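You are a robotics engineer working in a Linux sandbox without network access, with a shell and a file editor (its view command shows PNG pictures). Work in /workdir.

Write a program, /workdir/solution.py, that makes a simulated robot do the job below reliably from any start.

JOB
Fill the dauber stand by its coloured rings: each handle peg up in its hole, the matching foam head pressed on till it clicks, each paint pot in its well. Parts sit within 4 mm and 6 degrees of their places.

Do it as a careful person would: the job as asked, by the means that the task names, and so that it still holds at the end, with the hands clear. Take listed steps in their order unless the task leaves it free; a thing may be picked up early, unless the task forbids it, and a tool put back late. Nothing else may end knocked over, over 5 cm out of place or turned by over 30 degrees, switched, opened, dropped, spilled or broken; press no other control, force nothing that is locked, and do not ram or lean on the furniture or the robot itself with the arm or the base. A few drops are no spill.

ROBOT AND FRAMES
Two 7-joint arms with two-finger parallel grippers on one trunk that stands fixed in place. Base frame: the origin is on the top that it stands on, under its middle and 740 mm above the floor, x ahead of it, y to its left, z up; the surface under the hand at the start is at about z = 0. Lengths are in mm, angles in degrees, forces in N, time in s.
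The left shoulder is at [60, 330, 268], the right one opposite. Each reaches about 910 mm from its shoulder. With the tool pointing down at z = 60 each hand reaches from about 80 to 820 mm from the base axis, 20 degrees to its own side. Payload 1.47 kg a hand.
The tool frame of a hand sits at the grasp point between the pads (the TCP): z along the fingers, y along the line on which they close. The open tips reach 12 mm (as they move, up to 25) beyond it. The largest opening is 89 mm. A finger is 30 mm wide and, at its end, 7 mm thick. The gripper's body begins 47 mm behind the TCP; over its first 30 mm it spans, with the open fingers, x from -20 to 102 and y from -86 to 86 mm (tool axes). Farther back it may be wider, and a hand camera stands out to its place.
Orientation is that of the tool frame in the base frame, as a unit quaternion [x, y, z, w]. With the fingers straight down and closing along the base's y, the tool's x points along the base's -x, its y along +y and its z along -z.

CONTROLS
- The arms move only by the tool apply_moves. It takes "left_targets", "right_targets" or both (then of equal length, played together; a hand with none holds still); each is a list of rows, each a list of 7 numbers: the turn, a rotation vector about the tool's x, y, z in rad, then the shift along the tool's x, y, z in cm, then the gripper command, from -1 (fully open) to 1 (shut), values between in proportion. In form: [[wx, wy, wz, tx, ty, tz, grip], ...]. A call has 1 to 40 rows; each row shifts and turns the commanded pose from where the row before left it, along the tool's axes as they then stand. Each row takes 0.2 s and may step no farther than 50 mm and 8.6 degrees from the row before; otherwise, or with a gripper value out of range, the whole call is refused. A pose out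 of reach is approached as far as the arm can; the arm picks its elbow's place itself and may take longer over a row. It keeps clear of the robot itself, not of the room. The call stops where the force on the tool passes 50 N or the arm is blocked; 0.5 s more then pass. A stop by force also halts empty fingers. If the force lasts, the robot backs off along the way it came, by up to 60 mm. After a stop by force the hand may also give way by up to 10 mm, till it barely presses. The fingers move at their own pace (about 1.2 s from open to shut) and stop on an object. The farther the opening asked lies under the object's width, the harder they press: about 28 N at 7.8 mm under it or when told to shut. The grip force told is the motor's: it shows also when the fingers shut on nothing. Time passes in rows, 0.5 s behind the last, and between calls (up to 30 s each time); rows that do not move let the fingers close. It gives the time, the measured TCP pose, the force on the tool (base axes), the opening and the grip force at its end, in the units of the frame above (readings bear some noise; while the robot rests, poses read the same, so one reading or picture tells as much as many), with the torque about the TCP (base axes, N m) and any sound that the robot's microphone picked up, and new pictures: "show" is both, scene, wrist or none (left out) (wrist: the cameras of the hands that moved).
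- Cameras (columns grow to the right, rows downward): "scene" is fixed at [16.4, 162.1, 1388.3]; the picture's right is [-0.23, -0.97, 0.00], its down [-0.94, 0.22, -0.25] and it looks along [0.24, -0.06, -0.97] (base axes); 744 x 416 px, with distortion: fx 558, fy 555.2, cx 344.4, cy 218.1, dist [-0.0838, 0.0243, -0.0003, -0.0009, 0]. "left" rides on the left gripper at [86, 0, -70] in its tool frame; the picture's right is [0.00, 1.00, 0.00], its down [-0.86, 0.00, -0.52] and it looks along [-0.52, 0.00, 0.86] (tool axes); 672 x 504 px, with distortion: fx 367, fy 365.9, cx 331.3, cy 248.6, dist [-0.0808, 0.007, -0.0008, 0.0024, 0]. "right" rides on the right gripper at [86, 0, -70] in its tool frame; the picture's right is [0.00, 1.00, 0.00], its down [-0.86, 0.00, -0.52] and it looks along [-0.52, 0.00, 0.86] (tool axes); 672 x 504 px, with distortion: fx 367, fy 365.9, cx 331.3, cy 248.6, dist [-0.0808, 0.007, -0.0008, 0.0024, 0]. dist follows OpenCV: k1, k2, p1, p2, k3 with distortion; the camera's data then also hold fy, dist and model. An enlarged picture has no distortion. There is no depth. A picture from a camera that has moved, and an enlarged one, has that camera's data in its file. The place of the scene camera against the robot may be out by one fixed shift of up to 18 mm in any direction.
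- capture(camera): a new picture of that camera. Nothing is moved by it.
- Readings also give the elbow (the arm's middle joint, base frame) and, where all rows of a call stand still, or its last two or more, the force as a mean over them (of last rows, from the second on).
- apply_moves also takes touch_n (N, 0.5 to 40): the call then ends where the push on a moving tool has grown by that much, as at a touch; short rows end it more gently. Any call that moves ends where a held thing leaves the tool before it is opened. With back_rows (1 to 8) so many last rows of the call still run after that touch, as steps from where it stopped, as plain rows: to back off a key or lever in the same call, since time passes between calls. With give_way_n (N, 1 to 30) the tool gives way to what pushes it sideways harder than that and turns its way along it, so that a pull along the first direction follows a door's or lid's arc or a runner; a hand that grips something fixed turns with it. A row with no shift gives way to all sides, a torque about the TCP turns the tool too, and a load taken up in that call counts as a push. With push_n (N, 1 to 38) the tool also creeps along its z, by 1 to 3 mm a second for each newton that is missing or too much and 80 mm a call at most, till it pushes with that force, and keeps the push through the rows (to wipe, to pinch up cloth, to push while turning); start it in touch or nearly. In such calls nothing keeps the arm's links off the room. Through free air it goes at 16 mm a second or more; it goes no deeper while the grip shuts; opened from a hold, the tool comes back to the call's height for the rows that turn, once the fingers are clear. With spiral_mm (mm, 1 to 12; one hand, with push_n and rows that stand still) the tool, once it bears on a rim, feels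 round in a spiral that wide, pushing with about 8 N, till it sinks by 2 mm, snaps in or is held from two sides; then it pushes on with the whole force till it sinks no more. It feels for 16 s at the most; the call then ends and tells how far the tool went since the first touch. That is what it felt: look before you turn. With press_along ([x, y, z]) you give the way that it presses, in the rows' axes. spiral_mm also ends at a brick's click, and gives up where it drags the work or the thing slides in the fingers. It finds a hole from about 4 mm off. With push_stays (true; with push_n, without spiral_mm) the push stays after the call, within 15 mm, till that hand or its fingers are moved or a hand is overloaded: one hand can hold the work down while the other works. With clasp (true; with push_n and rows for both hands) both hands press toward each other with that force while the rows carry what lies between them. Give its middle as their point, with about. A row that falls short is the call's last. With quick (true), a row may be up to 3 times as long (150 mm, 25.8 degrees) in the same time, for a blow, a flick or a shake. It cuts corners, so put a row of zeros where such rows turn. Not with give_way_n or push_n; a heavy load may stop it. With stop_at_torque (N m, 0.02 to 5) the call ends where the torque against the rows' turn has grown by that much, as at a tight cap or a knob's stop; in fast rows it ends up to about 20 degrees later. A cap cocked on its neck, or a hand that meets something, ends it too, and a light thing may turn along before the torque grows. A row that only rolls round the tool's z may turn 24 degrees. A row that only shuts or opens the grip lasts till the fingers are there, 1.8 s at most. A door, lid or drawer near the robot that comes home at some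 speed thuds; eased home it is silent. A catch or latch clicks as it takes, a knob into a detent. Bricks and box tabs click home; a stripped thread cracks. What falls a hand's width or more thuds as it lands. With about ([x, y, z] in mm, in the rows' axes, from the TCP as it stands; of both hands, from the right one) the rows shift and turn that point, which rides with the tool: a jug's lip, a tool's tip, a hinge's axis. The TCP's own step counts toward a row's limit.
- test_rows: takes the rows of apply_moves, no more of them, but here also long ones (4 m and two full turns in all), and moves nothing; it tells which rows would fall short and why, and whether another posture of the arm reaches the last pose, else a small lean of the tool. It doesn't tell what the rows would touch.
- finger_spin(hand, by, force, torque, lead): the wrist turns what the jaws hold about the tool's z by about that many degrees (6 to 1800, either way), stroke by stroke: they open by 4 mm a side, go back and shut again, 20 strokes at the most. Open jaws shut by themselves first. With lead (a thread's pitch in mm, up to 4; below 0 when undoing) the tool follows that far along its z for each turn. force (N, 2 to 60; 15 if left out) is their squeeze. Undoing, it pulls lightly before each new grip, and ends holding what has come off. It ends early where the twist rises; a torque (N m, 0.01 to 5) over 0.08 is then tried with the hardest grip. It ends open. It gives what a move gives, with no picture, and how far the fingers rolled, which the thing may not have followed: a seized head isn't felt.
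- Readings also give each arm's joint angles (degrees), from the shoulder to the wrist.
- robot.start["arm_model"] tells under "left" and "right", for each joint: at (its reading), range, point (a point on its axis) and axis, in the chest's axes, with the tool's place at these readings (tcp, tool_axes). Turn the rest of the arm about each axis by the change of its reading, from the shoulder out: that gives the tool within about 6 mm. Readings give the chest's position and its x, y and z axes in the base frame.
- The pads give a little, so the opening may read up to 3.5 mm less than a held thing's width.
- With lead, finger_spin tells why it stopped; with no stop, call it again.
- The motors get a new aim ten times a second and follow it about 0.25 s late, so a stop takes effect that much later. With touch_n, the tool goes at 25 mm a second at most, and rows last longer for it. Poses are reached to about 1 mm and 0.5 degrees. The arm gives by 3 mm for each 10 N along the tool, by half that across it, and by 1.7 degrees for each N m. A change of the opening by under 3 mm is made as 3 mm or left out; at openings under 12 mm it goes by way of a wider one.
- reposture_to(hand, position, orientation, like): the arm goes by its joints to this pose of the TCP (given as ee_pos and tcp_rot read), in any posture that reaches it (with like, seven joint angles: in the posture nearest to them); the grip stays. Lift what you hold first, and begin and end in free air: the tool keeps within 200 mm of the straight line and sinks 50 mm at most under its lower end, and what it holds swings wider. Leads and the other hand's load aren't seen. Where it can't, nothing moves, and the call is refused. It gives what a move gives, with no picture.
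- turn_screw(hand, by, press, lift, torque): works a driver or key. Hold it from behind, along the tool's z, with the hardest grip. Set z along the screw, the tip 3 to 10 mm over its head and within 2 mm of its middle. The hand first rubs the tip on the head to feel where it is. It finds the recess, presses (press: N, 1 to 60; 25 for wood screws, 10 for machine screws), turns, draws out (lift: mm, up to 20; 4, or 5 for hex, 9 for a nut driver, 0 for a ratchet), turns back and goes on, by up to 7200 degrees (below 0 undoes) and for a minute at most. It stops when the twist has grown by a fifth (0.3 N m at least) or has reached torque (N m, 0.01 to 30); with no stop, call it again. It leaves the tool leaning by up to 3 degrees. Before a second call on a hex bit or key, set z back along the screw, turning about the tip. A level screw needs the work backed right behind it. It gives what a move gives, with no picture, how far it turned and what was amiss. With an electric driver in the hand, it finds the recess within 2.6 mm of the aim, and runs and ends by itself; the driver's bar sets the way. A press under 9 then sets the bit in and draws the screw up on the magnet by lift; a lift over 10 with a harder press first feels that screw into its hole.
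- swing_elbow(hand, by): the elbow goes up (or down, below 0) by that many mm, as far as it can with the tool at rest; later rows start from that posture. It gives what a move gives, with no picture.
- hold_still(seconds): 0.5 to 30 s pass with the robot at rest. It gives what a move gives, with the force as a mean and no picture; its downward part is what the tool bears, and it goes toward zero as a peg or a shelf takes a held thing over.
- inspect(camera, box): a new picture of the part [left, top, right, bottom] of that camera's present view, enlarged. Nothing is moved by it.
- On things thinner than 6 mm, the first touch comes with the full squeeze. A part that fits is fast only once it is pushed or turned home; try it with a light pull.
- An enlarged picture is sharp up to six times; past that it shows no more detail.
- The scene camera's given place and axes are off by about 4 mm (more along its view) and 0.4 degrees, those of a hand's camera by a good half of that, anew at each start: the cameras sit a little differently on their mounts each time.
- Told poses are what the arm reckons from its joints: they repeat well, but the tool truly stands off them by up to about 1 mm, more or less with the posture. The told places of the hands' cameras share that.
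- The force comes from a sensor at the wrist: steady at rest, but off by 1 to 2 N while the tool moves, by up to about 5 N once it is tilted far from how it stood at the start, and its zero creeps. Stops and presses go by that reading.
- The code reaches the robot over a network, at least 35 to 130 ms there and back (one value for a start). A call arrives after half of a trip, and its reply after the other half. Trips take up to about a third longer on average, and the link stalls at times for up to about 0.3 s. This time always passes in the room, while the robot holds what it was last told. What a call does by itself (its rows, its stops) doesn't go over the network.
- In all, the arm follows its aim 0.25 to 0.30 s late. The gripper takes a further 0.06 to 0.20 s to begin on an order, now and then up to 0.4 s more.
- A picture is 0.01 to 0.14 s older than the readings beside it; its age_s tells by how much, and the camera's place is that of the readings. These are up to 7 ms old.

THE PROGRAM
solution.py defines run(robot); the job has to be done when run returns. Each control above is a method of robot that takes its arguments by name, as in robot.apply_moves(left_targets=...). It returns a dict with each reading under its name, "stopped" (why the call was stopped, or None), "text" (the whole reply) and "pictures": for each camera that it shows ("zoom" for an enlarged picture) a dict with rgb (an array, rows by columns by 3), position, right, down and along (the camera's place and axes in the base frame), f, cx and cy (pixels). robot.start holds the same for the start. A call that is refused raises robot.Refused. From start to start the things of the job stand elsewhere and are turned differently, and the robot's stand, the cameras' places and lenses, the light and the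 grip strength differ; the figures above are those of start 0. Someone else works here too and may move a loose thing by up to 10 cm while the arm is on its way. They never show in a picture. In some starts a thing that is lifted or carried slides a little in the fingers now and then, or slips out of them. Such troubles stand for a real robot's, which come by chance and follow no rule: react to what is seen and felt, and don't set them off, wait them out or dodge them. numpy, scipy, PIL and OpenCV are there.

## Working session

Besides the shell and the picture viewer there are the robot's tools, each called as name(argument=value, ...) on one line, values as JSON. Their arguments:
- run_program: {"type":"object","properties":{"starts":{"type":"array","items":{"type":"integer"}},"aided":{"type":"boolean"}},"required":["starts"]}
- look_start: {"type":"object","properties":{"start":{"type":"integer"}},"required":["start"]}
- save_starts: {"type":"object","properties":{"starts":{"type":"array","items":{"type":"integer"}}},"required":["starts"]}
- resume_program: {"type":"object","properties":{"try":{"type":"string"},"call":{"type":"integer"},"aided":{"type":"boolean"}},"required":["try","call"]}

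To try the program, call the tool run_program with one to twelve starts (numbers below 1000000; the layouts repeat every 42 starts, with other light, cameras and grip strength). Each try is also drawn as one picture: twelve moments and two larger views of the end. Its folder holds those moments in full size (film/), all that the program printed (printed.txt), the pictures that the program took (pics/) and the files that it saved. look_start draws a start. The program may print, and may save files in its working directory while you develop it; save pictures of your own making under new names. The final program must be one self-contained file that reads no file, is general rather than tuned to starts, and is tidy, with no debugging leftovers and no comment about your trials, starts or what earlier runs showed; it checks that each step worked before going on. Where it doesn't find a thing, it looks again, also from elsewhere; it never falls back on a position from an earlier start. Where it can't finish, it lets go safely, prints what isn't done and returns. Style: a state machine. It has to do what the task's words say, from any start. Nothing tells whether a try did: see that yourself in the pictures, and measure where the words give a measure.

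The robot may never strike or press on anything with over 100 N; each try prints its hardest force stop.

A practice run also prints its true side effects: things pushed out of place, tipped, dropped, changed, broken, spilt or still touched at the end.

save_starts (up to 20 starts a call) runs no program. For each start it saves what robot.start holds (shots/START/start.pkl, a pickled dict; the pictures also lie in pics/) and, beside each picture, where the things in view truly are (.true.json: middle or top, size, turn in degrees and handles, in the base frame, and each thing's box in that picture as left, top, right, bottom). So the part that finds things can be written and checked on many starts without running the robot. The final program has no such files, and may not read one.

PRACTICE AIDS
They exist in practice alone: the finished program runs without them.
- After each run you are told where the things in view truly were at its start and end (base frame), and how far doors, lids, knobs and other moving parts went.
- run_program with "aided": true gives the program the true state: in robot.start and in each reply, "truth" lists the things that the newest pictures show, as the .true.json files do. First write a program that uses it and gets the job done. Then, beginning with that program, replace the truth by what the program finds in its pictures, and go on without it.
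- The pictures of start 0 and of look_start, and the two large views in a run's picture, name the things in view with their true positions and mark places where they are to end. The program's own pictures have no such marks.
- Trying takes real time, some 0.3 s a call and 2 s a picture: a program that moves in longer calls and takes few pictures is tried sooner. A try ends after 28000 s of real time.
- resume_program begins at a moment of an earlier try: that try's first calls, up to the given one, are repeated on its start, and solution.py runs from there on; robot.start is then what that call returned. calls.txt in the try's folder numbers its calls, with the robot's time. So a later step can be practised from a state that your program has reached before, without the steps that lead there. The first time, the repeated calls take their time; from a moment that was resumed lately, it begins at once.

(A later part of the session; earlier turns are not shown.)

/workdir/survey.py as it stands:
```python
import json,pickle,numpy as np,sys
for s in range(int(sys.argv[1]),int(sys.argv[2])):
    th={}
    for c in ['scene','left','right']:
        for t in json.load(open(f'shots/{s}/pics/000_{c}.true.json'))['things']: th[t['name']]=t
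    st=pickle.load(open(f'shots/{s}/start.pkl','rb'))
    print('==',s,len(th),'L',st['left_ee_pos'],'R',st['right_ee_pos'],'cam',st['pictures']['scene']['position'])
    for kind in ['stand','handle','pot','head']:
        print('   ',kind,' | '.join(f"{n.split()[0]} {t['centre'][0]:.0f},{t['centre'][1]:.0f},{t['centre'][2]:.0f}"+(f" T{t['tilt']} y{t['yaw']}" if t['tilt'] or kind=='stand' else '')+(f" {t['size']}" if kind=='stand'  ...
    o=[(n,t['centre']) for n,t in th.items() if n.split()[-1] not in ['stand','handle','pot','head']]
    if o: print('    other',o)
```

```bash
cd /workdir; python3 survey.py 40 47; python3 - <<'E'
import json,collections
d=collections.defaultdict(set)
for s in range(60):
    for c in ['scene','left','right']:
        for t in json.load(open(f'shots/{s}/pics/000_{c}.true.json'))['things']:
            d[t['name']].add((tuple(t['size']),t['tilt'],tuple(t['foot_top_z']),tuple(k for k in t if k not in ('name','centre','size','yaw','tilt','foot_top_z','box'))))
for k,v in d.items(): print(k,v)
E
python3 - <<'E'
import cv2,numpy as np
for k in range(0,42,6):
    ims=[]
    for s in range(k,k+6):
        im=cv2.imread(f'/workdir/shots/{s}/pics/000_scene.png'); 
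        im=cv2.resize(im,(744,416))
        cv2.putText(im,str(s),(10,30),0,1,(0,0,255),2); ims.append(im)
    cv2.imwrite(f'/workdir/pics/m{k}.png',np.vstack([np.hstack(ims[i:i+2]) for i in (0,2,4)]))
E
```

```text
== 40 16 L [377.0, 106.6, 317.5] R [357.3, -160.7, 333.1] cam [ -14.2   35.8 1084.1]
    stand dauber 318,-70,29 T0 y-90.0 [320.0, 104.0, 40.0]
    handle white 337,148,57 | pink 255,148,57 | purple 337,224,57 | red 255,300,57 | green 255,224,57
    pot white 337,-440,32 | pink 488,105,32 | purple 411,-247,32 | red 391,320,32 | green 393,-363,32
    head white 259,-477,30 | pink 337,-364,30 | purple 249,-313,30 | red 143,-123,21 | green 337,-288,30
== 41 16 L [412.4, 210.4, 307.2] R [444.7, -127.5, 281.6] cam [  23.8  156.4 1070.4]
    stand dauber 318,-20,29 T0 y-90.0 [320.0, 104.0, 40.0]
    handle white 337,198,57 | pink 255,198,57 | purple 337,274,57 | red 255,350,57 | green 255,274,57
    pot white 351,-402,32 | pink 471,162,32 | purple 473,-232,32 | red 392,346,32 | green 480,-307,32
    head white 238,-421,30 | pink 337,-314,30 | purple 227,-319,30 | red 259,-255,30 | green 337,-238,30
== 42 16 L [415.0, 432.7, 351.1] R [387.8, -53.1, 298.9] cam [   1.1  -76.  1016.5]
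    stand dauber 318,80,29 T0 y-90.0 [320.0, 104.0, 40.0]
    handle white 337,298,57 | pink 255,298,57 | purple 337,374,57 | red 255,450,57 | green 255,374,57
    pot white 344,-321,32 | pink 488,209,32 | purple 409,-41,32 | red 392,402,32 | green 461,-178,32
    head white 229,-316,30 | pink 337,-214,30 | purple 160,-196,21 | red 212,-82,30 | green 312,-118,30
== 43 16 L [401.4, 499.6, 294.8] R [491.7, 4.1, 270.9] cam [ 236.2  215.3 1090.3]
    stand dauber 318,180,29 T0 y-90.0 [320.0, 104.0, 40.0]
    handle white 337,398,57 | pink 255,398,57 | purple 337,474,57 | red 255,550,57 | green 255,474,57
    pot white 331,-270,17 T90 y-2.0 | pink 465,336,32 | purple 449,-21,32 | red 360,550,32 | green 431,-142,32
    head white 126,-177,21 | pink 337,-114,30 | purple 99,21,21 | red 106,116,21 | green 337,-38,30
== 44 16 L [366.1, 138.6, 354.5] R [355.8, -163.7, 342.7] cam [ 100.9  -84.5 1099.4]
    stand dauber 318,-20,29 T0 y-90.0 [320.0, 104.0, 40.0]
    handle white 337,198,57 | pink 255,198,57 | purple 337,274,57 | red 255,350,57 | green 255,274,57
    pot white 358,-423,32 | pink 481,182,32 | purple 390,-214,32 | red 358,361,32 | green 456,-300,32
    head white 270,-423,30 | pink 342,-299,30 | purple 255,-314,30 | red 224,-236,30 | green 337,-238,30
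== 45 16 L [428.7, 317.9, 279.0] R [462.2, -21.3, 262.2] cam [ 121.1  273.6 1407.2]
    stand dauber 318,80,29 T0 y-90.0 [320.0, 104.0, 40.0]
    handle white 337,298,57 | pink 255,298,57 | purple 337,374,57 | red 255,450,57 | green 255,374,57
    pot white 335,-320,32 | pink 417,181,32 | purple 419,-138,32 | red 394,432,32 | green 441,-280,32
    head white 254,-311,30 | pink 335,-254,30 | purple 49,-192,21 | red 224,-132,30 | green 337,-138,30
== 46 16 L [358.0, 159.0, 318.1] R [442.9, -134.3, 273.6] cam [ 183.7  -17.6 1103. ]
    stand dauber 318,-20,29 T0 y-90.0 [320.0, 104.0, 40.0]
    handle white 337,198,57 | pink 255,198,57 | purple 337,274,57 | red 255,350,57 | green 255,274,57
    pot white 327,-376,32 | pink 408,168,32 | purple 490,-143,32 | red 349,335,32 | green 493,-296,32
    head white 255,-390,30 | pink 337,-314,30 | purple 255,-314,30 | red 255,-238,30 | green 337,-238,30Traceback (most recent call last):
  File "<stdin>", line 6, in <module>
KeyError: 'size'
```

View /workdir/pics/m6.png

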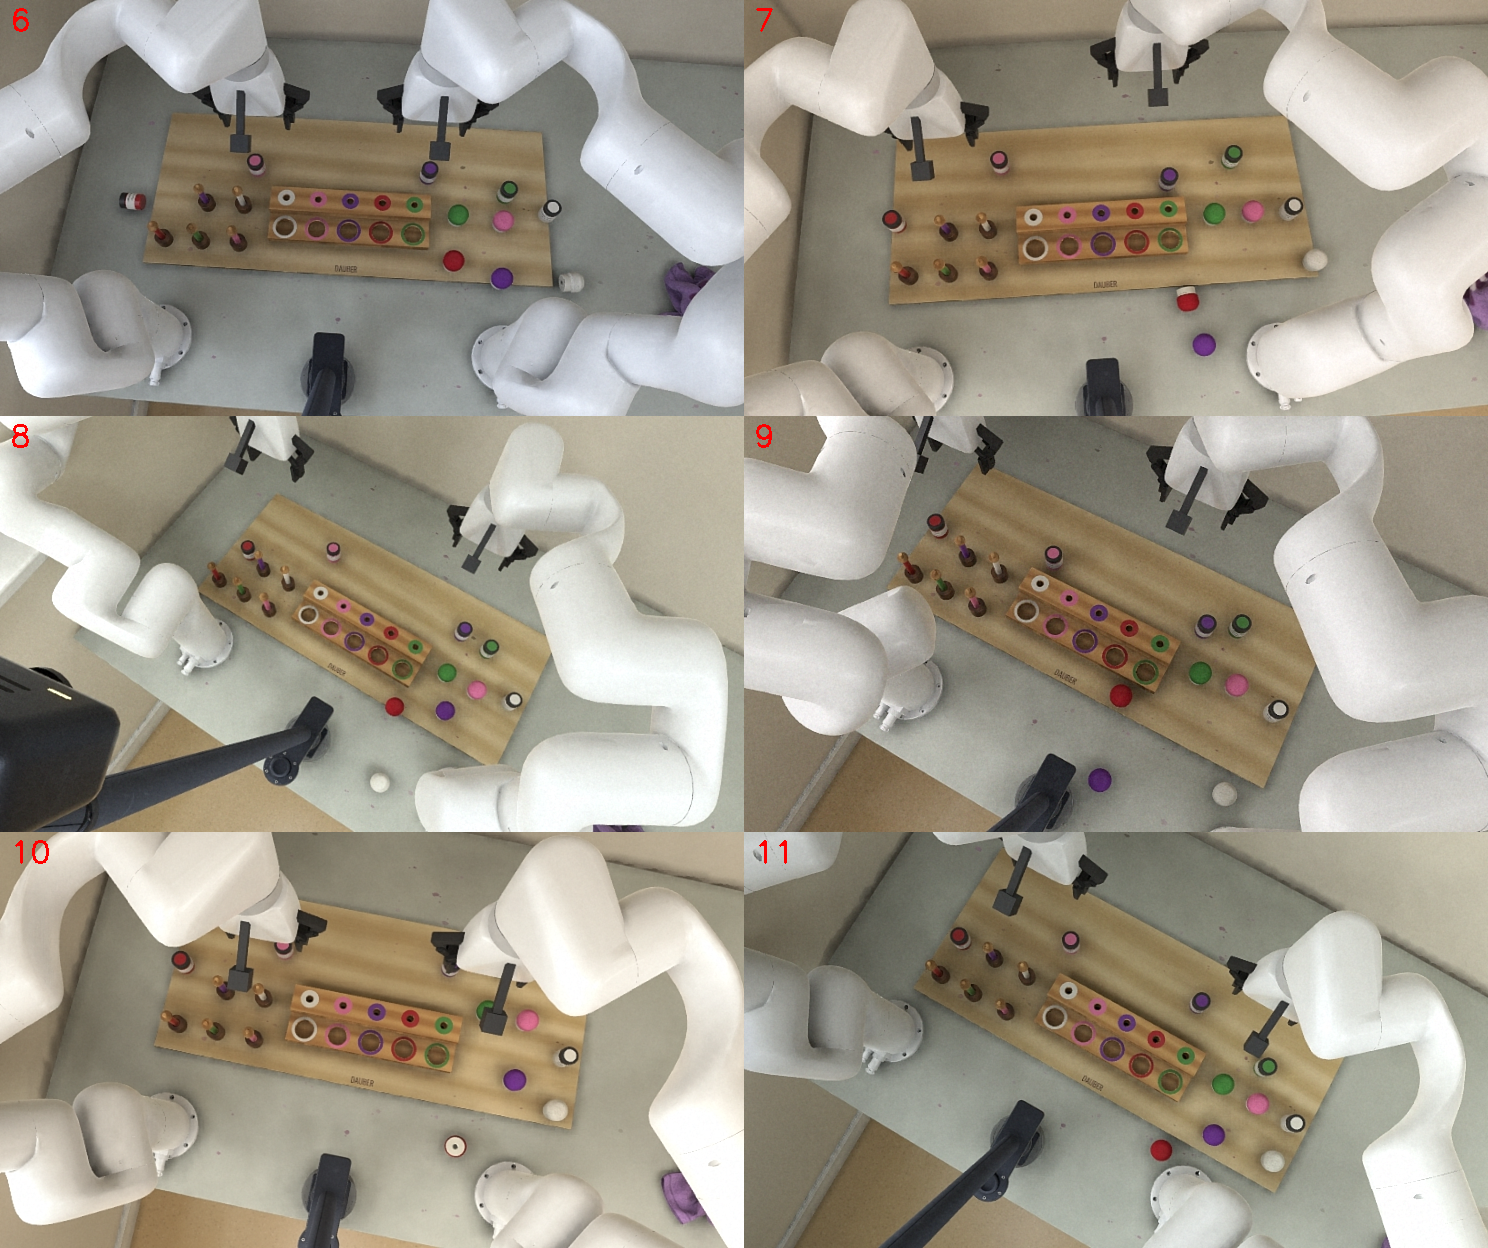

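```bash
cd /workdir; python3 - <<'E'
import json,collections
d=collections.defaultdict(set)
for s in range(60):
    for c in ['scene','left','right']:
        for t in json.load(open(f'shots/{s}/pics/000_{c}.true.json'))['things']:
            d[t['name']].add((tuple(t.get('size',())),t.get('tilt'),tuple(t.get('foot_top_z',())),tuple(k for k in t if k not in ('name','centre','size','yaw','tilt','foot_top_z','box'))))
for k,v in d.items(): print(k,v)
for s in (8,15,29):
  for c in ['scene','left','right']:
    for t in json.load(open(f'shots/{s}/pics/000_{c}.true.json'))['things']:
        if 'board' in t['name'] or 'stand' in t['name']: print(s,c,t)
E
```

```text
white dauber handle {((20.0, 20.0, 96.0), 0, (9.0, 105.0), ())}
white paint pot {((34.0, 34.0, 45.0), 90, (-3.0, 36.0), ()), ((34.0, 34.0, 45.0), 90, (-2.0, 36.0), ()), ((34.0, 34.0, 45.0), 90, (-7.0, 41.0), ()), ((34.0, 34.0, 45.0), 0, (9.0, 54.0), ())}
pink dauber handle {((20.0, 20.0, 96.0), 0, (9.0, 105.0), ())}
pink paint pot {((34.0, 34.0, 45.0), 0, (9.0, 54.0), ())}
purple dauber handle {((20.0, 20.0, 96.0), 0, (9.0, 105.0), ())}
purple paint pot {((34.0, 34.0, 45.0), 0, (9.0, 54.0), ())}
red dauber handle {((20.0, 20.0, 96.0), 0, (9.0, 105.0), ())}
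red paint pot {((34.0, 34.0, 45.0), 90, (-6.0, 40.0), ()), ((34.0, 34.0, 45.0), 0, (0.0, 45.0), ()), ((34.0, 34.0, 45.0), 0, (9.0, 54.0), ())}
green dauber handle {((20.0, 20.0, 96.0), 0, (9.0, 105.0), ())}
green paint pot {((34.0, 34.0, 45.0), 0, (9.0, 54.0), ())}
white foam head {((41.0, 41.0, 42.0), 20, (-1.0, 53.0), ()), ((41.0, 41.0, 42.0), 0, (0.0, 43.0), ()), ((41.0, 41.0, 42.0), 88, (-9.0, 50.0), ()), ((41.0, 41.0, 42.0), 88, (-4.0, 44.0), ()), ((41.0, 41.0, 42.0), 0, (9.0, 52.0), ()), ((41.0, 41.0, 42.0), 88, (-8.0, 49.0), ())}
pink foam head {((41.0, 41.0, 42.0), 0, (9.0, 52.0), ())}
purple foam head {((41.0, 41.0, 42.0), 0, (9.0, 52.0), ()), ((41.0, 41.0, 42.0), 0, (0.0, 43.0), ())}
red foam head {((41.0, 41.0, 42.0), 167, (-4.0, 47.0), ()), ((41.0, 41.0, 42.0), 0, (0.0, 43.0), ()), ((41.0, 41.0, 42.0), 88, (-7.0, 48.0), ()), ((41.0, 41.0, 42.0), 19, (-4.0, 55.0), ()), ((41.0, 41.0, 42.0), 0, (9.0, 52.0), ()), ((41.0, 41.0, 42.0), 167, (-6.0, 48.0), ()), ((41.0, 41.0, 42.0), 88, (-6.0, 46.0), ())}
green foam head {((41.0, 41.0, 42.0), 0, (9.0, 52.0), ())}
dauber stand {((320.0, 104.0, 40.0), 0, (9.0, 49.0), ())}
dauber parts board {((820.0, 350.0, 33.0), 0, (0.0, 33.0), ())}
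lilac t-shirt {((), None, (), ('corners', 'top_z', 'own_corners', 'lies_open', 'neck'))}
8 scene {'name': 'dauber parts board', 'centre': [330.0, 30.0, 17.0], 'size': [820.0, 350.0, 33.0], 'yaw': -90.0, 'tilt': 0, 'foot_top_z': [0.0, 33.0], 'box': [198, 78, 550, 350]}
8 left {'name': 'dauber parts board', 'centre': [330.0, 30.0, 17.0], 'size': [820.0, 350.0, 33.0], 'yaw': -90.0, 'tilt': 0, 'foot_top_z': [0.0, 33.0], 'box': [-27, -29, 507, 232]}
8 right {'name': 'dauber parts board', 'centre': [330.0, 30.0, 17.0], 'size': [820.0, 350.0, 33.0], 'yaw': -90.0, 'tilt': 0, 'foot_top_z': [0.0, 33.0], 'box': [-1, -13, 695, 201]}
15 scene {'name': 'dauber stand', 'centre': [318.0, 180.0, 29.0], 'size': [320.0, 104.0, 40.0], 'yaw': -90.0, 'tilt': 0, 'foot_top_z': [9.0, 49.0], 'box': [236, 234, 421, 296]}
15 scene {'name': 'dauber parts board', 'centre': [380.0, 180.0, 17.0], 'size': [820.0, 350.0, 33.0], 'yaw': -90.0, 'tilt': 0, 'foot_top_z': [0.0, 33.0], 'box': [84, 201, 566, 406]}
15 left {'name': 'dauber stand', 'centre': [318.0, 180.0, 29.0], 'size': [320.0, 104.0, 40.0], 'yaw': -90.0, 'tilt': 0, 'foot_top_z': [9.0, 49.0], 'box': [-27, 103, 227, 225]}
15 left {'name': 'dauber parts board', 'centre': [380.0, 180.0, 17.0], 'size': [820.0, 350.0, 33.0], 'yaw': -90.0, 'tilt': 0, 'foot_top_z': [0.0, 33.0], 'box': [-25, 29, 499, 334]}
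15 right {'name': 'dauber stand', 'centre': [318.0, 180.0, 29.0], 'size': [320.0, 104.0, 40.0], 'yaw': -90.0, 'tilt': 0, 'foot_top_z': [9.0, 49.0], 'box': [281, -17, 671, 127]}
15 right {'name': 'dauber parts board', 'centre': [380.0, 180.0, 17.0], 'size': [820.0, 350.0, 33.0], 'yaw': -90.0, 'tilt': 0, 'foot_top_z': [0.0, 33.0], 'box': [-3, -13, 696, 266]}
29 scene {'name': 'dauber parts board', 'centre': [330.0, -20.0, 17.0], 'size': [820.0, 350.0, 33.0], 'yaw': -90.0, 'tilt': 0, 'foot_top_z': [0.0, 33.0], 'box': [159, 35, 583, 348]}
29 left {'name': 'dauber parts board', 'centre': [330.0, -20.0, 17.0], 'size': [820.0, 350.0, 33.0], 'yaw': -90.0, 'tilt': 0, 'foot_top_z': [0.0, 33.0], 'box': [-27, -18, 654, 206]}
29 right {'name': 'dauber parts board', 'centre': [330.0, -20.0, 17.0], 'size': [820.0, 350.0, 33.0], 'yaw': -90.0, 'tilt': 0, 'foot_top_z': [0.0, 33.0], 'box': [82, -22, 696, 243]}
```

View /workdir/pics/m12.png

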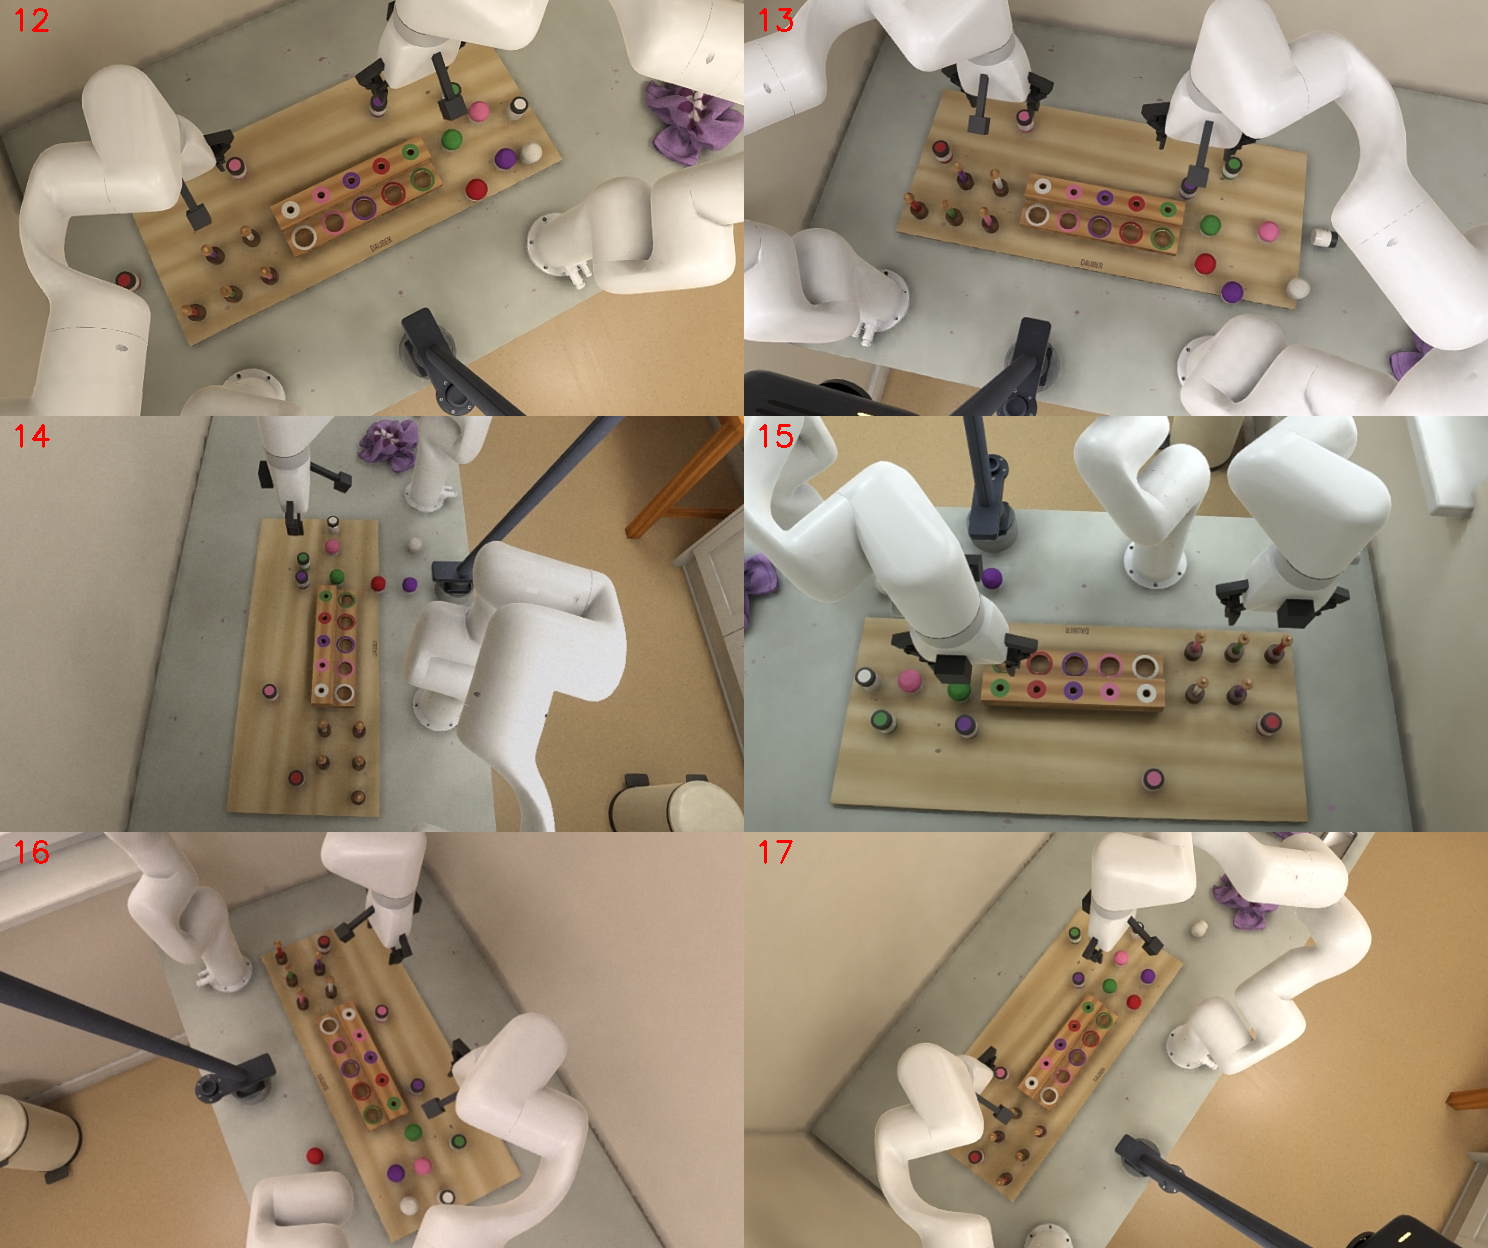

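View /workdir/pics/m0.png

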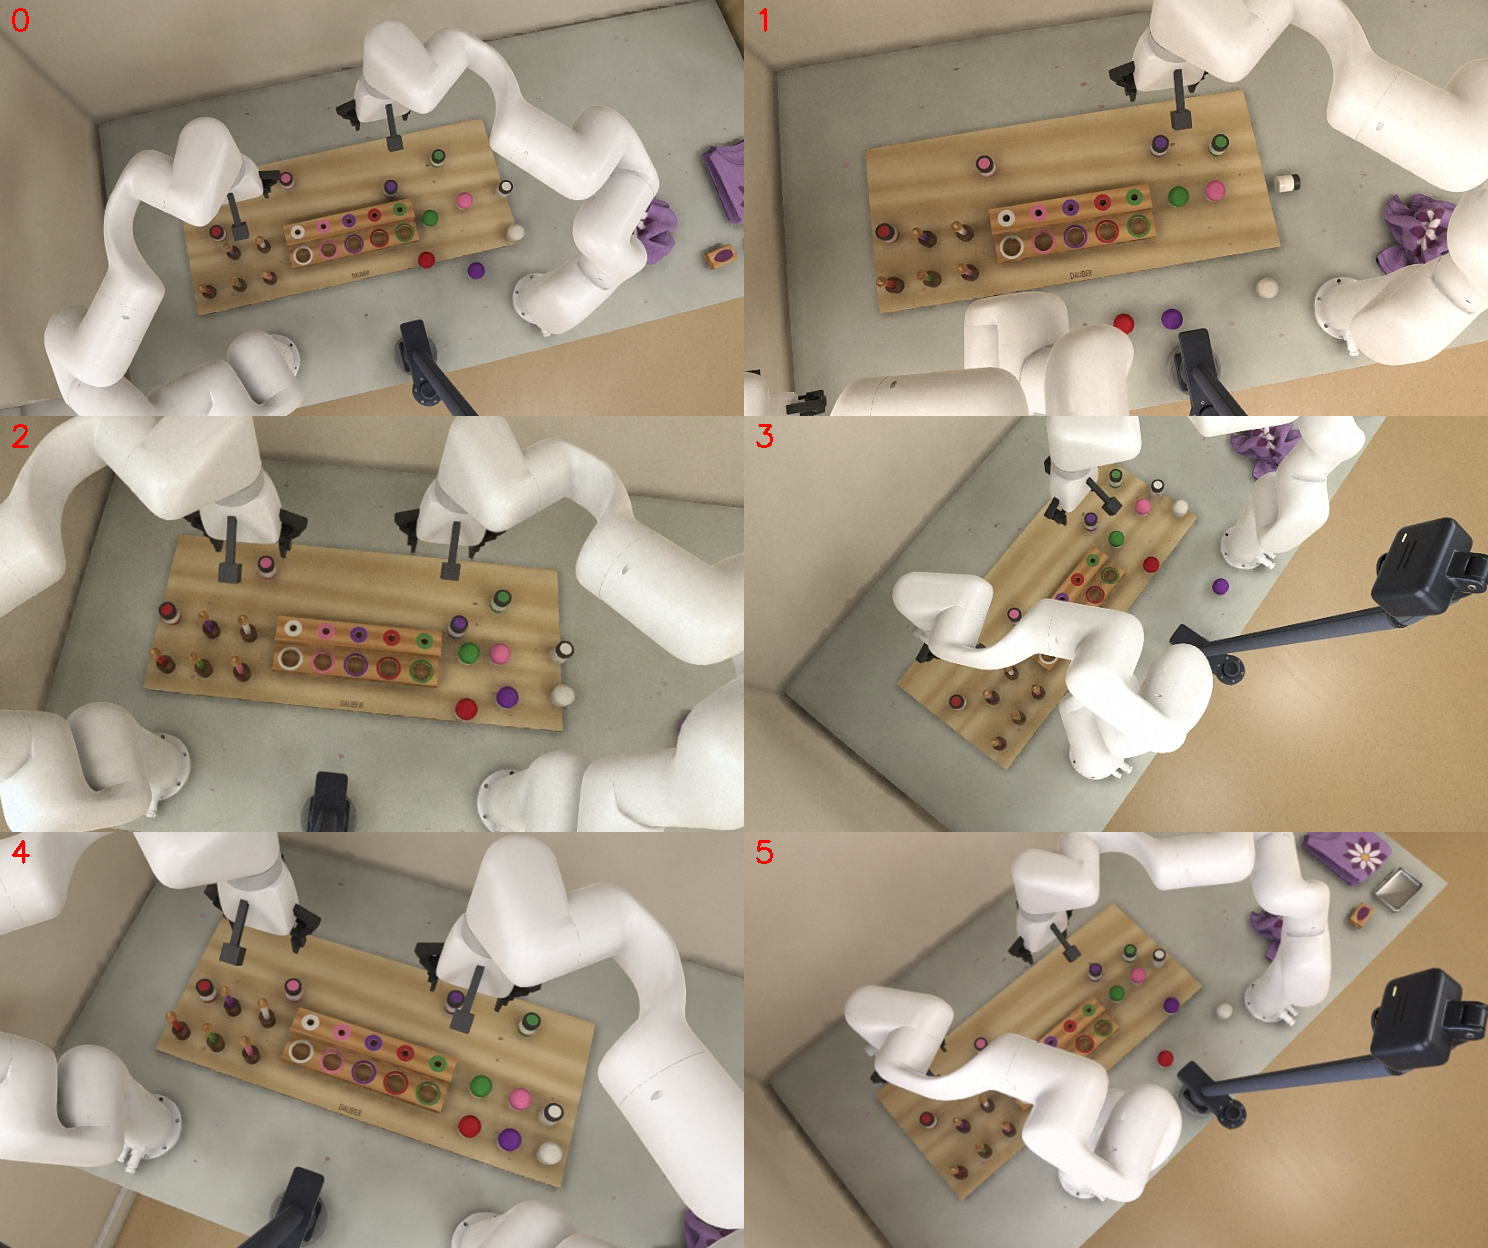

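```bash
mkdir -p /workdir/dev; cd /workdir; cat > dev/xlib.py <<'E'
import numpy as np, cv2, pickle, math
from scipy.spatial.transform import Rotation as Rot
np.set_printoptions(precision=2,suppress=True,linewidth=200)
DOWN=np.diag([-1.,1.,-1.])
def Rz(d): return Rot.from_euler('z',d,degrees=True).as_matrix()
def Ry(d): return Rot.from_euler('y',d,degrees=True).as_matrix()
def Rx(d): return Rot.from_euler('x',d,degrees=True).as_matrix()
def ori(yaw=0,pitch=0,roll=0): return Rz(yaw)@Ry(pitch)@Rx(roll)@DOWN
class X:
    def __init__(s,robot):
        s.r=robot; s.last=robot.start; s.g={'left':-1,'right':-1}; s.log=[]
    def pose(s,h): return np.array(s.last[h+'_ee_pos']),Rot.from_quat(s.last[h+'_tcp_rot']).as_matrix()
    def rows(s,h,p,R,step=45,ang=8,g=None,frm=None):
        p0,R0=frm or s.pose(h); p=np.array(p,float)
        if R is None: R=R0
        rv=Rot.from_matrix(R0.T@R).as_rotvec()
        n=max(1,math.ceil(np.linalg.norm(p-p0)/step),math.ceil(np.degrees(np.linalg.norm(rv))/ang))
        out=[];Rc=R0
        for i in range(n):
            out.append([*(rv/n),*(Rc.T@(p-p0)/n/10),s.g[h] if g is None else g]); Rc=Rc@Rot.from_rotvec(rv/n).as_matrix()
        return [[float(x) for x in r] for r in out]
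    def call(s,name,**k):
        try: r=getattr(s.r,name)(**k)
        except s.r.Refused as e:
            print('REFUSED',name,e); return None
        if 'left_ee_pos' in r: s.last=r
        return r
    def go(s,h,p,R=None,step=45,ang=8,still=0,**k):
        rows=s.rows(h,p,R,step,ang)+[[0,0,0,0,0,0,s.g[h]]]*still
        while rows:
            r=s.call('apply_moves',**{h+'_targets':rows[:40]},**k); rows=rows[40:]
            if r is None or r['stopped']: break
        if r is None: return r
        q,Q=s.pose(h)
        print(f"t={r['time']} go",h,np.array(p,float),'err',q-p,'ang %.2f'%(0 if R is None else np.degrees(Rot.from_matrix(Q.T@R).magnitude())),'F',r[h+'_ft_force'],'w',r[h+'_width'],'J',r[h+'_joint angles'],r['stopped'] or '', r.get('sound',''))
        return r
    def grip(s,h,w,**k):
        s.g[h]=1-2*w/89
        r=s.call('apply_moves',**{h+'_targets':[[0,0,0,0,0,0,s.g[h]]]},**k)
        print(f"t={r['time']} grip",h,w,'->',r[h+'_width'],r[h+'_grip_force'],'F',r[h+'_ft_force'],r['stopped'] or '')
        return r
    def snap(s,cam,box=None):
        r=s.call('capture',camera=cam) if box is None else s.call('inspect',camera=cam,box=box)
        s.log.append((r,{k:v for k,v in s.last.items() if k!='pictures'})); return r
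    def save(s,n='log.pkl'): pickle.dump(s.log,open(n,'wb'))
E
cat > dev/e1.py <<'E'
def run(robot):
    x=X(robot)
    print(robot.start.keys())
    print([a for a in dir(robot) if not a.startswith('_')])
    r=x.go('right',[400,-100,300],ori())
    print(r['text']); print(r.keys())
    r=x.snap('right'); print(r.keys(), r['text'])
    x.go('left',[255,298,150],ori())
    x.snap('left')
    x.go('left',[300,298,150],ori(0,-25))
    x.snap('left')
    r=x.snap('left',[236,100,436,400]); print(r['text'],{k:(v.shape if k=='rgb' else v) for k,v in r['pictures']['zoom'].items()})
    x.go('left',[363,330,300],ori())
    x.go('right',[350,80,200],ori())
    x.snap('right')
    x.go('right',[330,20,110],ori())
    x.snap('right')
    x.go('right',[330,-118,110],ori())
    x.snap('right')
    x.go('right',[290,-150,100],ori(0,-25))
    x.snap('right')
    x.go('right',[380,-41,100],ori(0,-25))
    x.snap('right')
    x.go('right',[380,-100,250],ori())
    for p,R in [([99,21,30],ori()),([99,21,30],ori(180)),([99,21,30],ori(90)),([3,-180,30],ori()),([3,-180,30],ori(90)),([3,-180,30],ori(180))]:
        rows=x.rows('right',[p[0],p[1],200],R,step=4000,ang=720)+x.rows('right',p,R,step=4000,frm=(np.array([p[0],p[1],200.]),R))
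        r=x.call('test_rows',right_targets=rows); print(p,r and r['text'], r and r.keys())
    x.save()
E
cat dev/xlib.py dev/e1.py > solution.py
```

```text
(no output)
```

run_program(starts=[0], aided=true)

```text
start 0: the program ran to its end; ended at 18 s after 25 calls; force stops 0; side effects: none; picture: runs/005_start0/film.png
truly, at the start (base frame, mm): white dauber handle middle [337.0, 298.0, 57.0], turned -90.0 degrees; white paint pot middle [344.0, -321.0, 32.0], turned 101.0 degrees; pink dauber handle middle [255.0, 298.0, 57.0], turned -90.0 degrees; pink paint pot middle [488.0, 209.0, 32.0], turned 148.0 degrees; purple dauber handle middle [337.0, 374.0, 57.0], turned -90.0 degrees; purple paint pot middle [409.0, -41.0, 32.0], turned -35.0 degrees; red dauber handle middle [255.0, 450.0, 57.0], turned -90.0 degrees; red paint pot middle [392.0, 402.0, 32.0], turned 179.0 degrees; green dauber handle middle [255.0, 374.0, 57.0], turned -90.0 degrees; green paint pot middle [461.0, -178.0, 32.0], turned 162.0 degrees; white foam head middle [229.0, -316.0, 30.0], turned -81.0 degrees; pink foam head middle [337.0, -214.0, 30.0], turned -90.0 degrees; purple foam head middle [160.0, -196.0, 21.0], turned -32.0 degrees; red foam head middle [212.0, -82.0, 30.0], turned -170.0 degrees; green foam head middle [312.0, -118.0, 30.0], turned 2.0 degrees; dauber stand middle [318.0, 80.0, 29.0], turned -90.0 degrees
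truly, at the end (base frame, mm): white dauber handle middle [337.0, 298.0, 57.0], turned -90.0 degrees; white paint pot middle [344.0, -321.0, 32.0], turned 101.0 degrees; pink dauber handle middle [255.0, 298.0, 57.0], turned -90.0 degrees; pink paint pot middle [488.0, 209.0, 32.0], turned 148.0 degrees; purple dauber handle middle [337.0, 374.0, 57.0], turned -90.0 degrees; purple paint pot middle [409.0, -41.0, 32.0], turned -35.0 degrees; red dauber handle middle [255.0, 450.0, 57.0], turned -90.0 degrees; red paint pot middle [392.0, 402.0, 32.0], turned 179.0 degrees; green dauber handle middle [255.0, 374.0, 57.0], turned -90.0 degrees; green paint pot middle [461.0, -178.0, 32.0], turned 162.0 degrees; white foam head middle [229.0, -316.0, 30.0], turned -81.0 degrees; pink foam head middle [337.0, -214.0, 30.0], turned -90.0 degrees; purple foam head middle [160.0, -196.0, 21.0], turned -32.0 degrees; red foam head middle [212.0, -82.0, 30.0], turned -170.0 degrees; green foam head middle [312.0, -118.0, 30.0], turned 2.0 degrees; dauber stand middle [318.0, 80.0, 29.0], turned -90.0 degrees
 8.1, 23.3, 112.7, -3.7, 60.0, -122.4]  
t=11.7 go right [330.  20. 110.] err [ 0.9  0.5 -0.1] ang 0.34 F [0.0, -0.4, 0.6] w 88.8 J [30.0, 5.3, 22.4, 132.2, -3.0, 42.9, -125.8]  
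t=13.1 go right [ 330. -118.  110.] err [-1.1 -1.  -1. ] ang 0.41 F [0.3, 0.1, -0.2] w 88.8 J [24.1, -13.7, 14.3, 152.6, 5.4, 40.7, -146.4]  
t=14.7 go right [ 290. -150.  100.] err [0.3 0.8 0.3] ang 0.60 F [0.1, -0.2, 0.4] w 88.8 J [23.2, -36.6, 31.0, 177.2, -5.1, 19.7, -123.5]  
t=16.2 go right [380. -41. 100.] err [0.1 0.4 0.5] ang 0.13 F [-0.1, -0.5, 0.4] w 88.8 J [-27.0, -5.8, 72.4, 148.3, -38.8, 19.9, -98.6]  
t=17.9 go right [ 380. -100.  250.] err [-0.7  1.2  0.9] ang 0.50 F [0.0, -0.5, 0.3] w 88.8 J [3.8, -18.0, 29.0, 129.2, 9.3, 66.6, -152.4]  
[99, 21, 30] right hand would fall short: row 2 (row 2: the arm would meet the robot's body; short by 88.0 mm and 0.0 degrees; no clear posture reaches the last pose from here; it does with the tool turned by [-15.0, 0.0, 0.0] degrees about the base axes) dict_keys(['stopped', 'text', 'right hand would fall short', 'truth', 'pictures'])
[99, 21, 30] right hand would fall short: row 1, 2 (row 1: joint 1, 7 at its end (1 is at the shoulder); short by 87.0 mm and 52.0 degrees; another posture of the arm reaches the last pose) dict_keys(['stopped', 'text', 'right hand would fall short', 'truth', 'pictures'])
[99, 21, 30] right hand would fall short: row 2 (row 2: the arm would meet the robot's body; short by 33.0 mm and 0.0 degrees; no clear posture reaches the last pose from here) dict_keys(['stopped', 'text', 'right hand would fall short', 'truth', 'pictures'])
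[3, -180, 30] right hand would fall short: row 2 (row 2: joint 2, 4 at its end (1 is at the shoulder); short by 33.0 mm and 0.0 degrees; another posture of the arm reaches the last pose) dict_keys(['stopped', 'text', 'right hand would fall short', 'truth', 'pictures'])
[3, -180, 30] right hand would fall short: row 1, 2 (row 1: the arm would meet the robot's body; short by 63.0 mm and 14.0 degrees; no clear posture reaches the last pose from here; it does with the tool turned by [0.0, -15.0, 0.0] degrees about the base axes) dict_keys(['stopped', 'text', 'right hand would fall short', 'truth', 'pictures'])
[3, -180, 30] right hand would fall short: row 1, 2 (row 1: joint 1, 7 at its end (1 is at the shoulder); short by 47.0 mm and 22.0 degrees; another posture of the arm reaches the last pose) dict_keys(['stopped', 'text', 'right hand would fall short', 'truth', 'pictures'])
```

```bash
cd /workdir/runs/005_start0; ls . pics film; head -c 5000 printed.txt; cat calls.txt | head -30
```

```text
.:
calls.txt
film
film.png
log.pkl
pics
printed.txt
solution.py

film:
00_0s.png
01_0s.png
02_6s.png
03_6s.png
04_6s.png
05_12s.png
06_12s.png
07_18s.png
08_18s.png
09_18s.png
10_18s.png
11_18s.png

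pics:
000_left.json
000_left.png
000_right.json
000_right.png
000_scene.json
000_scene.png
002_right.json
002_right.png
004_left.json
004_left.png
007_left.json
007_left.png
008_zoom.json
008_zoom.png
011_right.json
011_right.png
014_right.json
014_right.png
016_right.json
016_right.png
018_right.json
018_right.png
020_right.json
020_right.png
dict_keys(['stopped', 'text', 'time', 'left_ee_pos', 'left_tcp_rot', 'left_ft_force', 'left_ft_torque', 'left_width', 'left_grip_force', 'left_joint angles', 'left_elbow', 'right_ee_pos', 'right_tcp_rot', 'right_ft_force', 'right_ft_torque', 'right_width', 'right_grip_force', 'right_joint angles', 'right_elbow', 'chest position', 'chest axes', 'truth', 'pictures', 'arm_model'])
['Refused', 'start']
t=2.0 go right [ 400. -100.  300.] err [0.4 0.9 0.3] ang 0.28 F [-0.2, -0.1, 0.2] w 88.8 J [22.2, -13.3, 10.6, 118.8, 2.6, 74.4, -148.0]  
time: 2.0
left_ee_pos: [363.4, 286.5, 366.9]
left_tcp_rot: [0.0, 1.0, 0.0, 0.0]
left_ft_force: [0.0, -0.1, 0.2]
left_ft_torque: [0.02, 0.0, 0.0]
left_width: 88.8
left_grip_force: 0.0
left_joint angles: [69.2, -46.6, -36.7, 122.0, -26.0, 97.4, -141.5]
left_elbow: [24.0, 513.2, 500.0]
right_ee_pos: [400.4, -99.1, 300.3]
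right_tcp_rot: [0.002, 1.0, 0.001, -0.001]
right_ft_force: [-0.2, -0.1, 0.2]
right_ft_torque: [0.01, -0.03, 0.0]
right_width: 88.8
right_grip_force: 0.0
right_joint angles: [22.2, -13.3, 10.6, 118.8, 2.6, 74.4, -148.0]
right_elbow: [40.0, -327.8, 564.8]
right joints allow a turn about the tool's z of: [360.0, -30.0]
chest position: [0.1, 0.0, 268.1]
chest axes: [[1.0, 0.0, 0.0], [0.0, 1.0, 0.0], [0.0, 0.0, 1.0]]
dict_keys(['stopped', 'text', 'time', 'left_ee_pos', 'left_tcp_rot', 'left_ft_force', 'left_ft_torque', 'left_width', 'left_grip_force', 'left_joint angles', 'left_elbow', 'right_ee_pos', 'right_tcp_rot', 'right_ft_force', 'right_ft_torque', 'right_width', 'right_grip_force', 'right_joint angles', 'right_elbow', "right joints allow a turn about the tool's z of", 'chest position', 'chest axes', 'truth', 'pictures'])
dict_keys(['stopped', 'text', 'taken', 'truth', 'pictures']) taken
t=3.8 go left [255. 298. 150.] err [ 0.1 -0.6 -0.1] ang 0.00 F [-0.2, 0.1, 0.0] w 88.8 J [51.1, -72.5, -40.3, 169.8, -38.7, 80.4, -135.6]  
t=5.8 go left [300. 298. 150.] err [-30.4   1.4   0.4] ang 17.34 F [0.2, 0.0, 0.0] w 88.8 J [45.2, -74.8, -36.1, 173.7, -41.1, 74.8, -137.6] stopped in row 3 (left hand): the arm was blocked (forearm on something outside); the commanded pose is now the measured one 
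1.65 times; it has an f, cx and cy of its own {'position': array([174.9, 300.5, 208.9]), 'right': array([0.01, 1.  , 0.01]), 'down': array([ 0.78, -0.01,  0.63]), 'along': array([ 0.63,  0.01, -0.78]), 'f': 603.8, 'cx': 328.5, 'cy': 250.0, 'age_s': 0.038, 'rgb': (506, 672, 3)}
t=7.3 go left [363. 330. 300.] err [ 0.  -0.1  0.1] ang 0.11 F [-0.4, 0.1, -0.2] w 88.8 J [60.2, -51.1, -40.3, 134.0, -30.1, 89.4, -147.5]  
t=9.7 go right [350.  80. 200.] err [-0.5 -1.1 -0.1] ang 0.23 F [0.2, -0.6, 0.2] w 88.8 J [32.4, 8.1, 23.3, 112.7, -3.7, 60.0, -122.4]  
t=11.7 go right [330.  20. 110.] err [ 0.9  0.5 -0.1] ang 0.34 F [0.0, -0.4, 0.6] w 88.8 J [30.0, 5.3, 22.4, 132.2, -3.0, 42.9, -125.8]  
t=13.1 go right [ 330. -118.  110.] err [-1.1 -1.  -1. ] ang 0.41 F [0.3, 0.1, -0.2] w 88.8 J [24.1, -13.7, 14.3, 152.6, 5.4, 40.7, -146.4]  
t=14.7 go right [ 290. -150.  100.] err [0.3 0.8 0.3] ang 0.60 F [0.1, -0.2, 0.4] w 88.8 J [23.2, -36.6, 31.0, 177.2, -5.1, 19.7, -123.5]  
t=16.2 go right [380. -41. 100.] err [0.1 0.4 0.5] ang 0.13 F [-0.1, -0.5, 0.4] w 88.8 J [-27.0, -5.8, 72.4, 148.3, -38.8, 19.9, -98.6]  
t=17.9 go right [ 380. -100.  250.] err [-0.7  1.2  0.9] ang 0.50 F [0.0, -0.5, 0.3] w 88.8 J [3.8, -18.0, 29.0, 129.2, 9.3, 66.6, -152.4]  
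[99, 21, 30] right hand would fall short: row 2 (row 2: the arm would meet the robot's body; short by 88.0 mm and 0.0 degrees; no clear posture reaches the last pose from here; it does with the tool turned by [-15.0, 0.0, 0.0] degrees about the base axes) dict_keys(['stopped', 'text', 'right hand would fall short', 'truth', 'pictures'])
[99, 21, 30] right hand would fall short: row 1, 2 (row 1: joint 1, 7 at its end (1 is at the shoulder); short by 87.0 mm and 52.0 degrees; another posture of the arm reaches the last pose) dict_keys(['stopped', 'text', 'right hand would fall short', 'truth', 'pictures'])
[99, 21, 30] right hand would fall short: row 2 (row 2: the arm would meet the robot's body; short by 33.0 mm and 0.0 degrees; no clear posture reaches the last pose from here) dict_keys(['stopped', 'text', 'right hand would fall short', 'truth', 'pictures'])
[3, -180, 30] right hand would fall short: row 2 (row 2: joint 2, 4 at its end (1 is at the shoulder); short by 33.0 mm and 0.0 degrees; another posture of the arm reaches the last pose) dict_keys(['stopped', 'text', 'right hand would fall short', 'truth', 'pictures'])
[3, -180, 30] right hand would fall short: row 1, 2 (row 1: the arm would meet the robot's body; short by 63.0 mm and 14.0 degrees; no clear posture reaches the last pose from here; it does with the tool turned by [0.0, -15.0, 0.0] degrees about the base axes) dict_keys(['stopped', 'text', 'right hand would fall short', 'truth', 'pictures'])
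[3, -180, 30] right hand would fall short: row 1, 2 (row 1: joint 1, 7 at its end (1 is a1 2.0 s apply_moves
2 2.0 s capture
3 3.8 s apply_moves
4 3.9 s capture
5 5.8 s apply_moves
6 5.8 s capture
7 5.9 s inspect
8 7.3 s apply_moves
9 9.7 s apply_moves
10 9.7 s capture
11 11.7 s apply_moves
12 11.7 s capture
13 13.1 s apply_moves
14 13.2 s capture
15 14.7 s apply_moves
16 14.7 s capture
17 16.2 s apply_moves
18 16.2 s capture
19 17.9 s apply_moves
20 17.9 s test_rows
21 17.9 s test_rows
22 18.0 s test_rows
23 18.1 s test_rows
24 18.1 s test_rows
25 18.1 s test_rows
```

View /workdir/runs/005_start0/film.png

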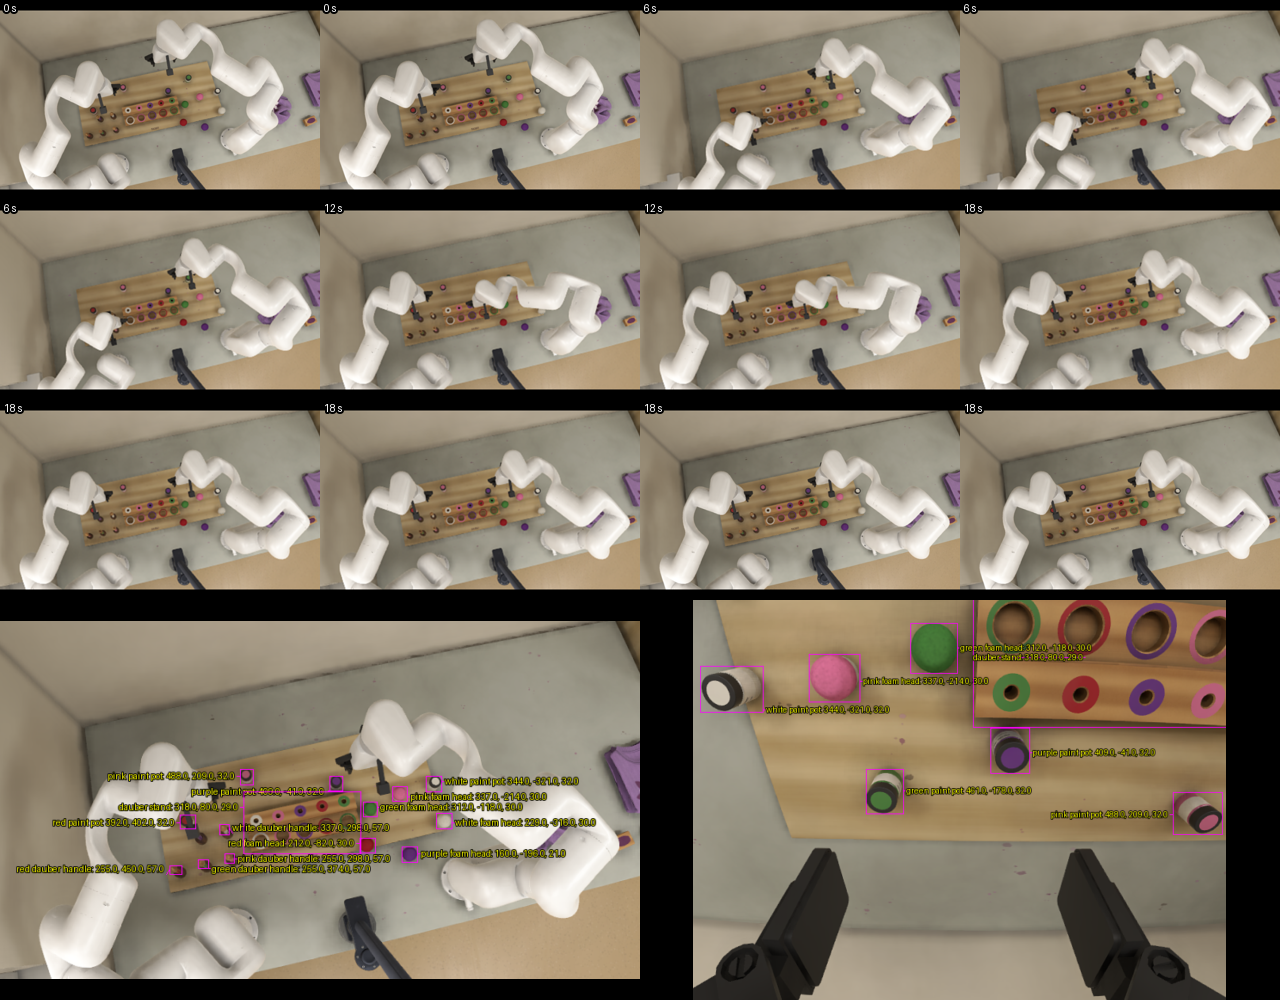

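```bash
cd /workdir; cat > dev/mont.py <<'E'
import cv2,numpy as np,sys
def mont(files,out,cols=2,w=None):
    ims=[cv2.imread(f) if isinstance(f,str) else f for f in files]
    W=w or max(i.shape[1] for i in ims)
    ims=[cv2.resize(i,(W,int(i.shape[0]*W/i.shape[1])),interpolation=cv2.INTER_AREA) for i in ims]
    H=max(i.shape[0] for i in ims)
    ims=[np.pad(i,((0,H-i.shape[0]),(0,0),(0,0))) for i in ims]
    for i,f in zip(ims,files):
        if isinstance(f,str): cv2.putText(i,f.split('/')[-1][:-4],(5,15),0,.5,(0,255,255),1)
    while len(ims)%cols: ims.append(np.zeros_like(ims[0]))
    cv2.imwrite(out,np.vstack([np.hstack(ims[i:i+cols]) for i in range(0,len(ims),cols)]))
if __name__=='__main__':
    mont(sys.argv[4:],sys.argv[1],int(sys.argv[2]),int(sys.argv[3]) or None)
E
P=runs/005_start0/pics; python3 dev/mont.py pics/a.png 2 0 $P/004_left.png $P/008_zoom.png $P/014_right.png $P/016_right.png $P/018_right.png $P/020_right.png
```

```text
(no output)
```

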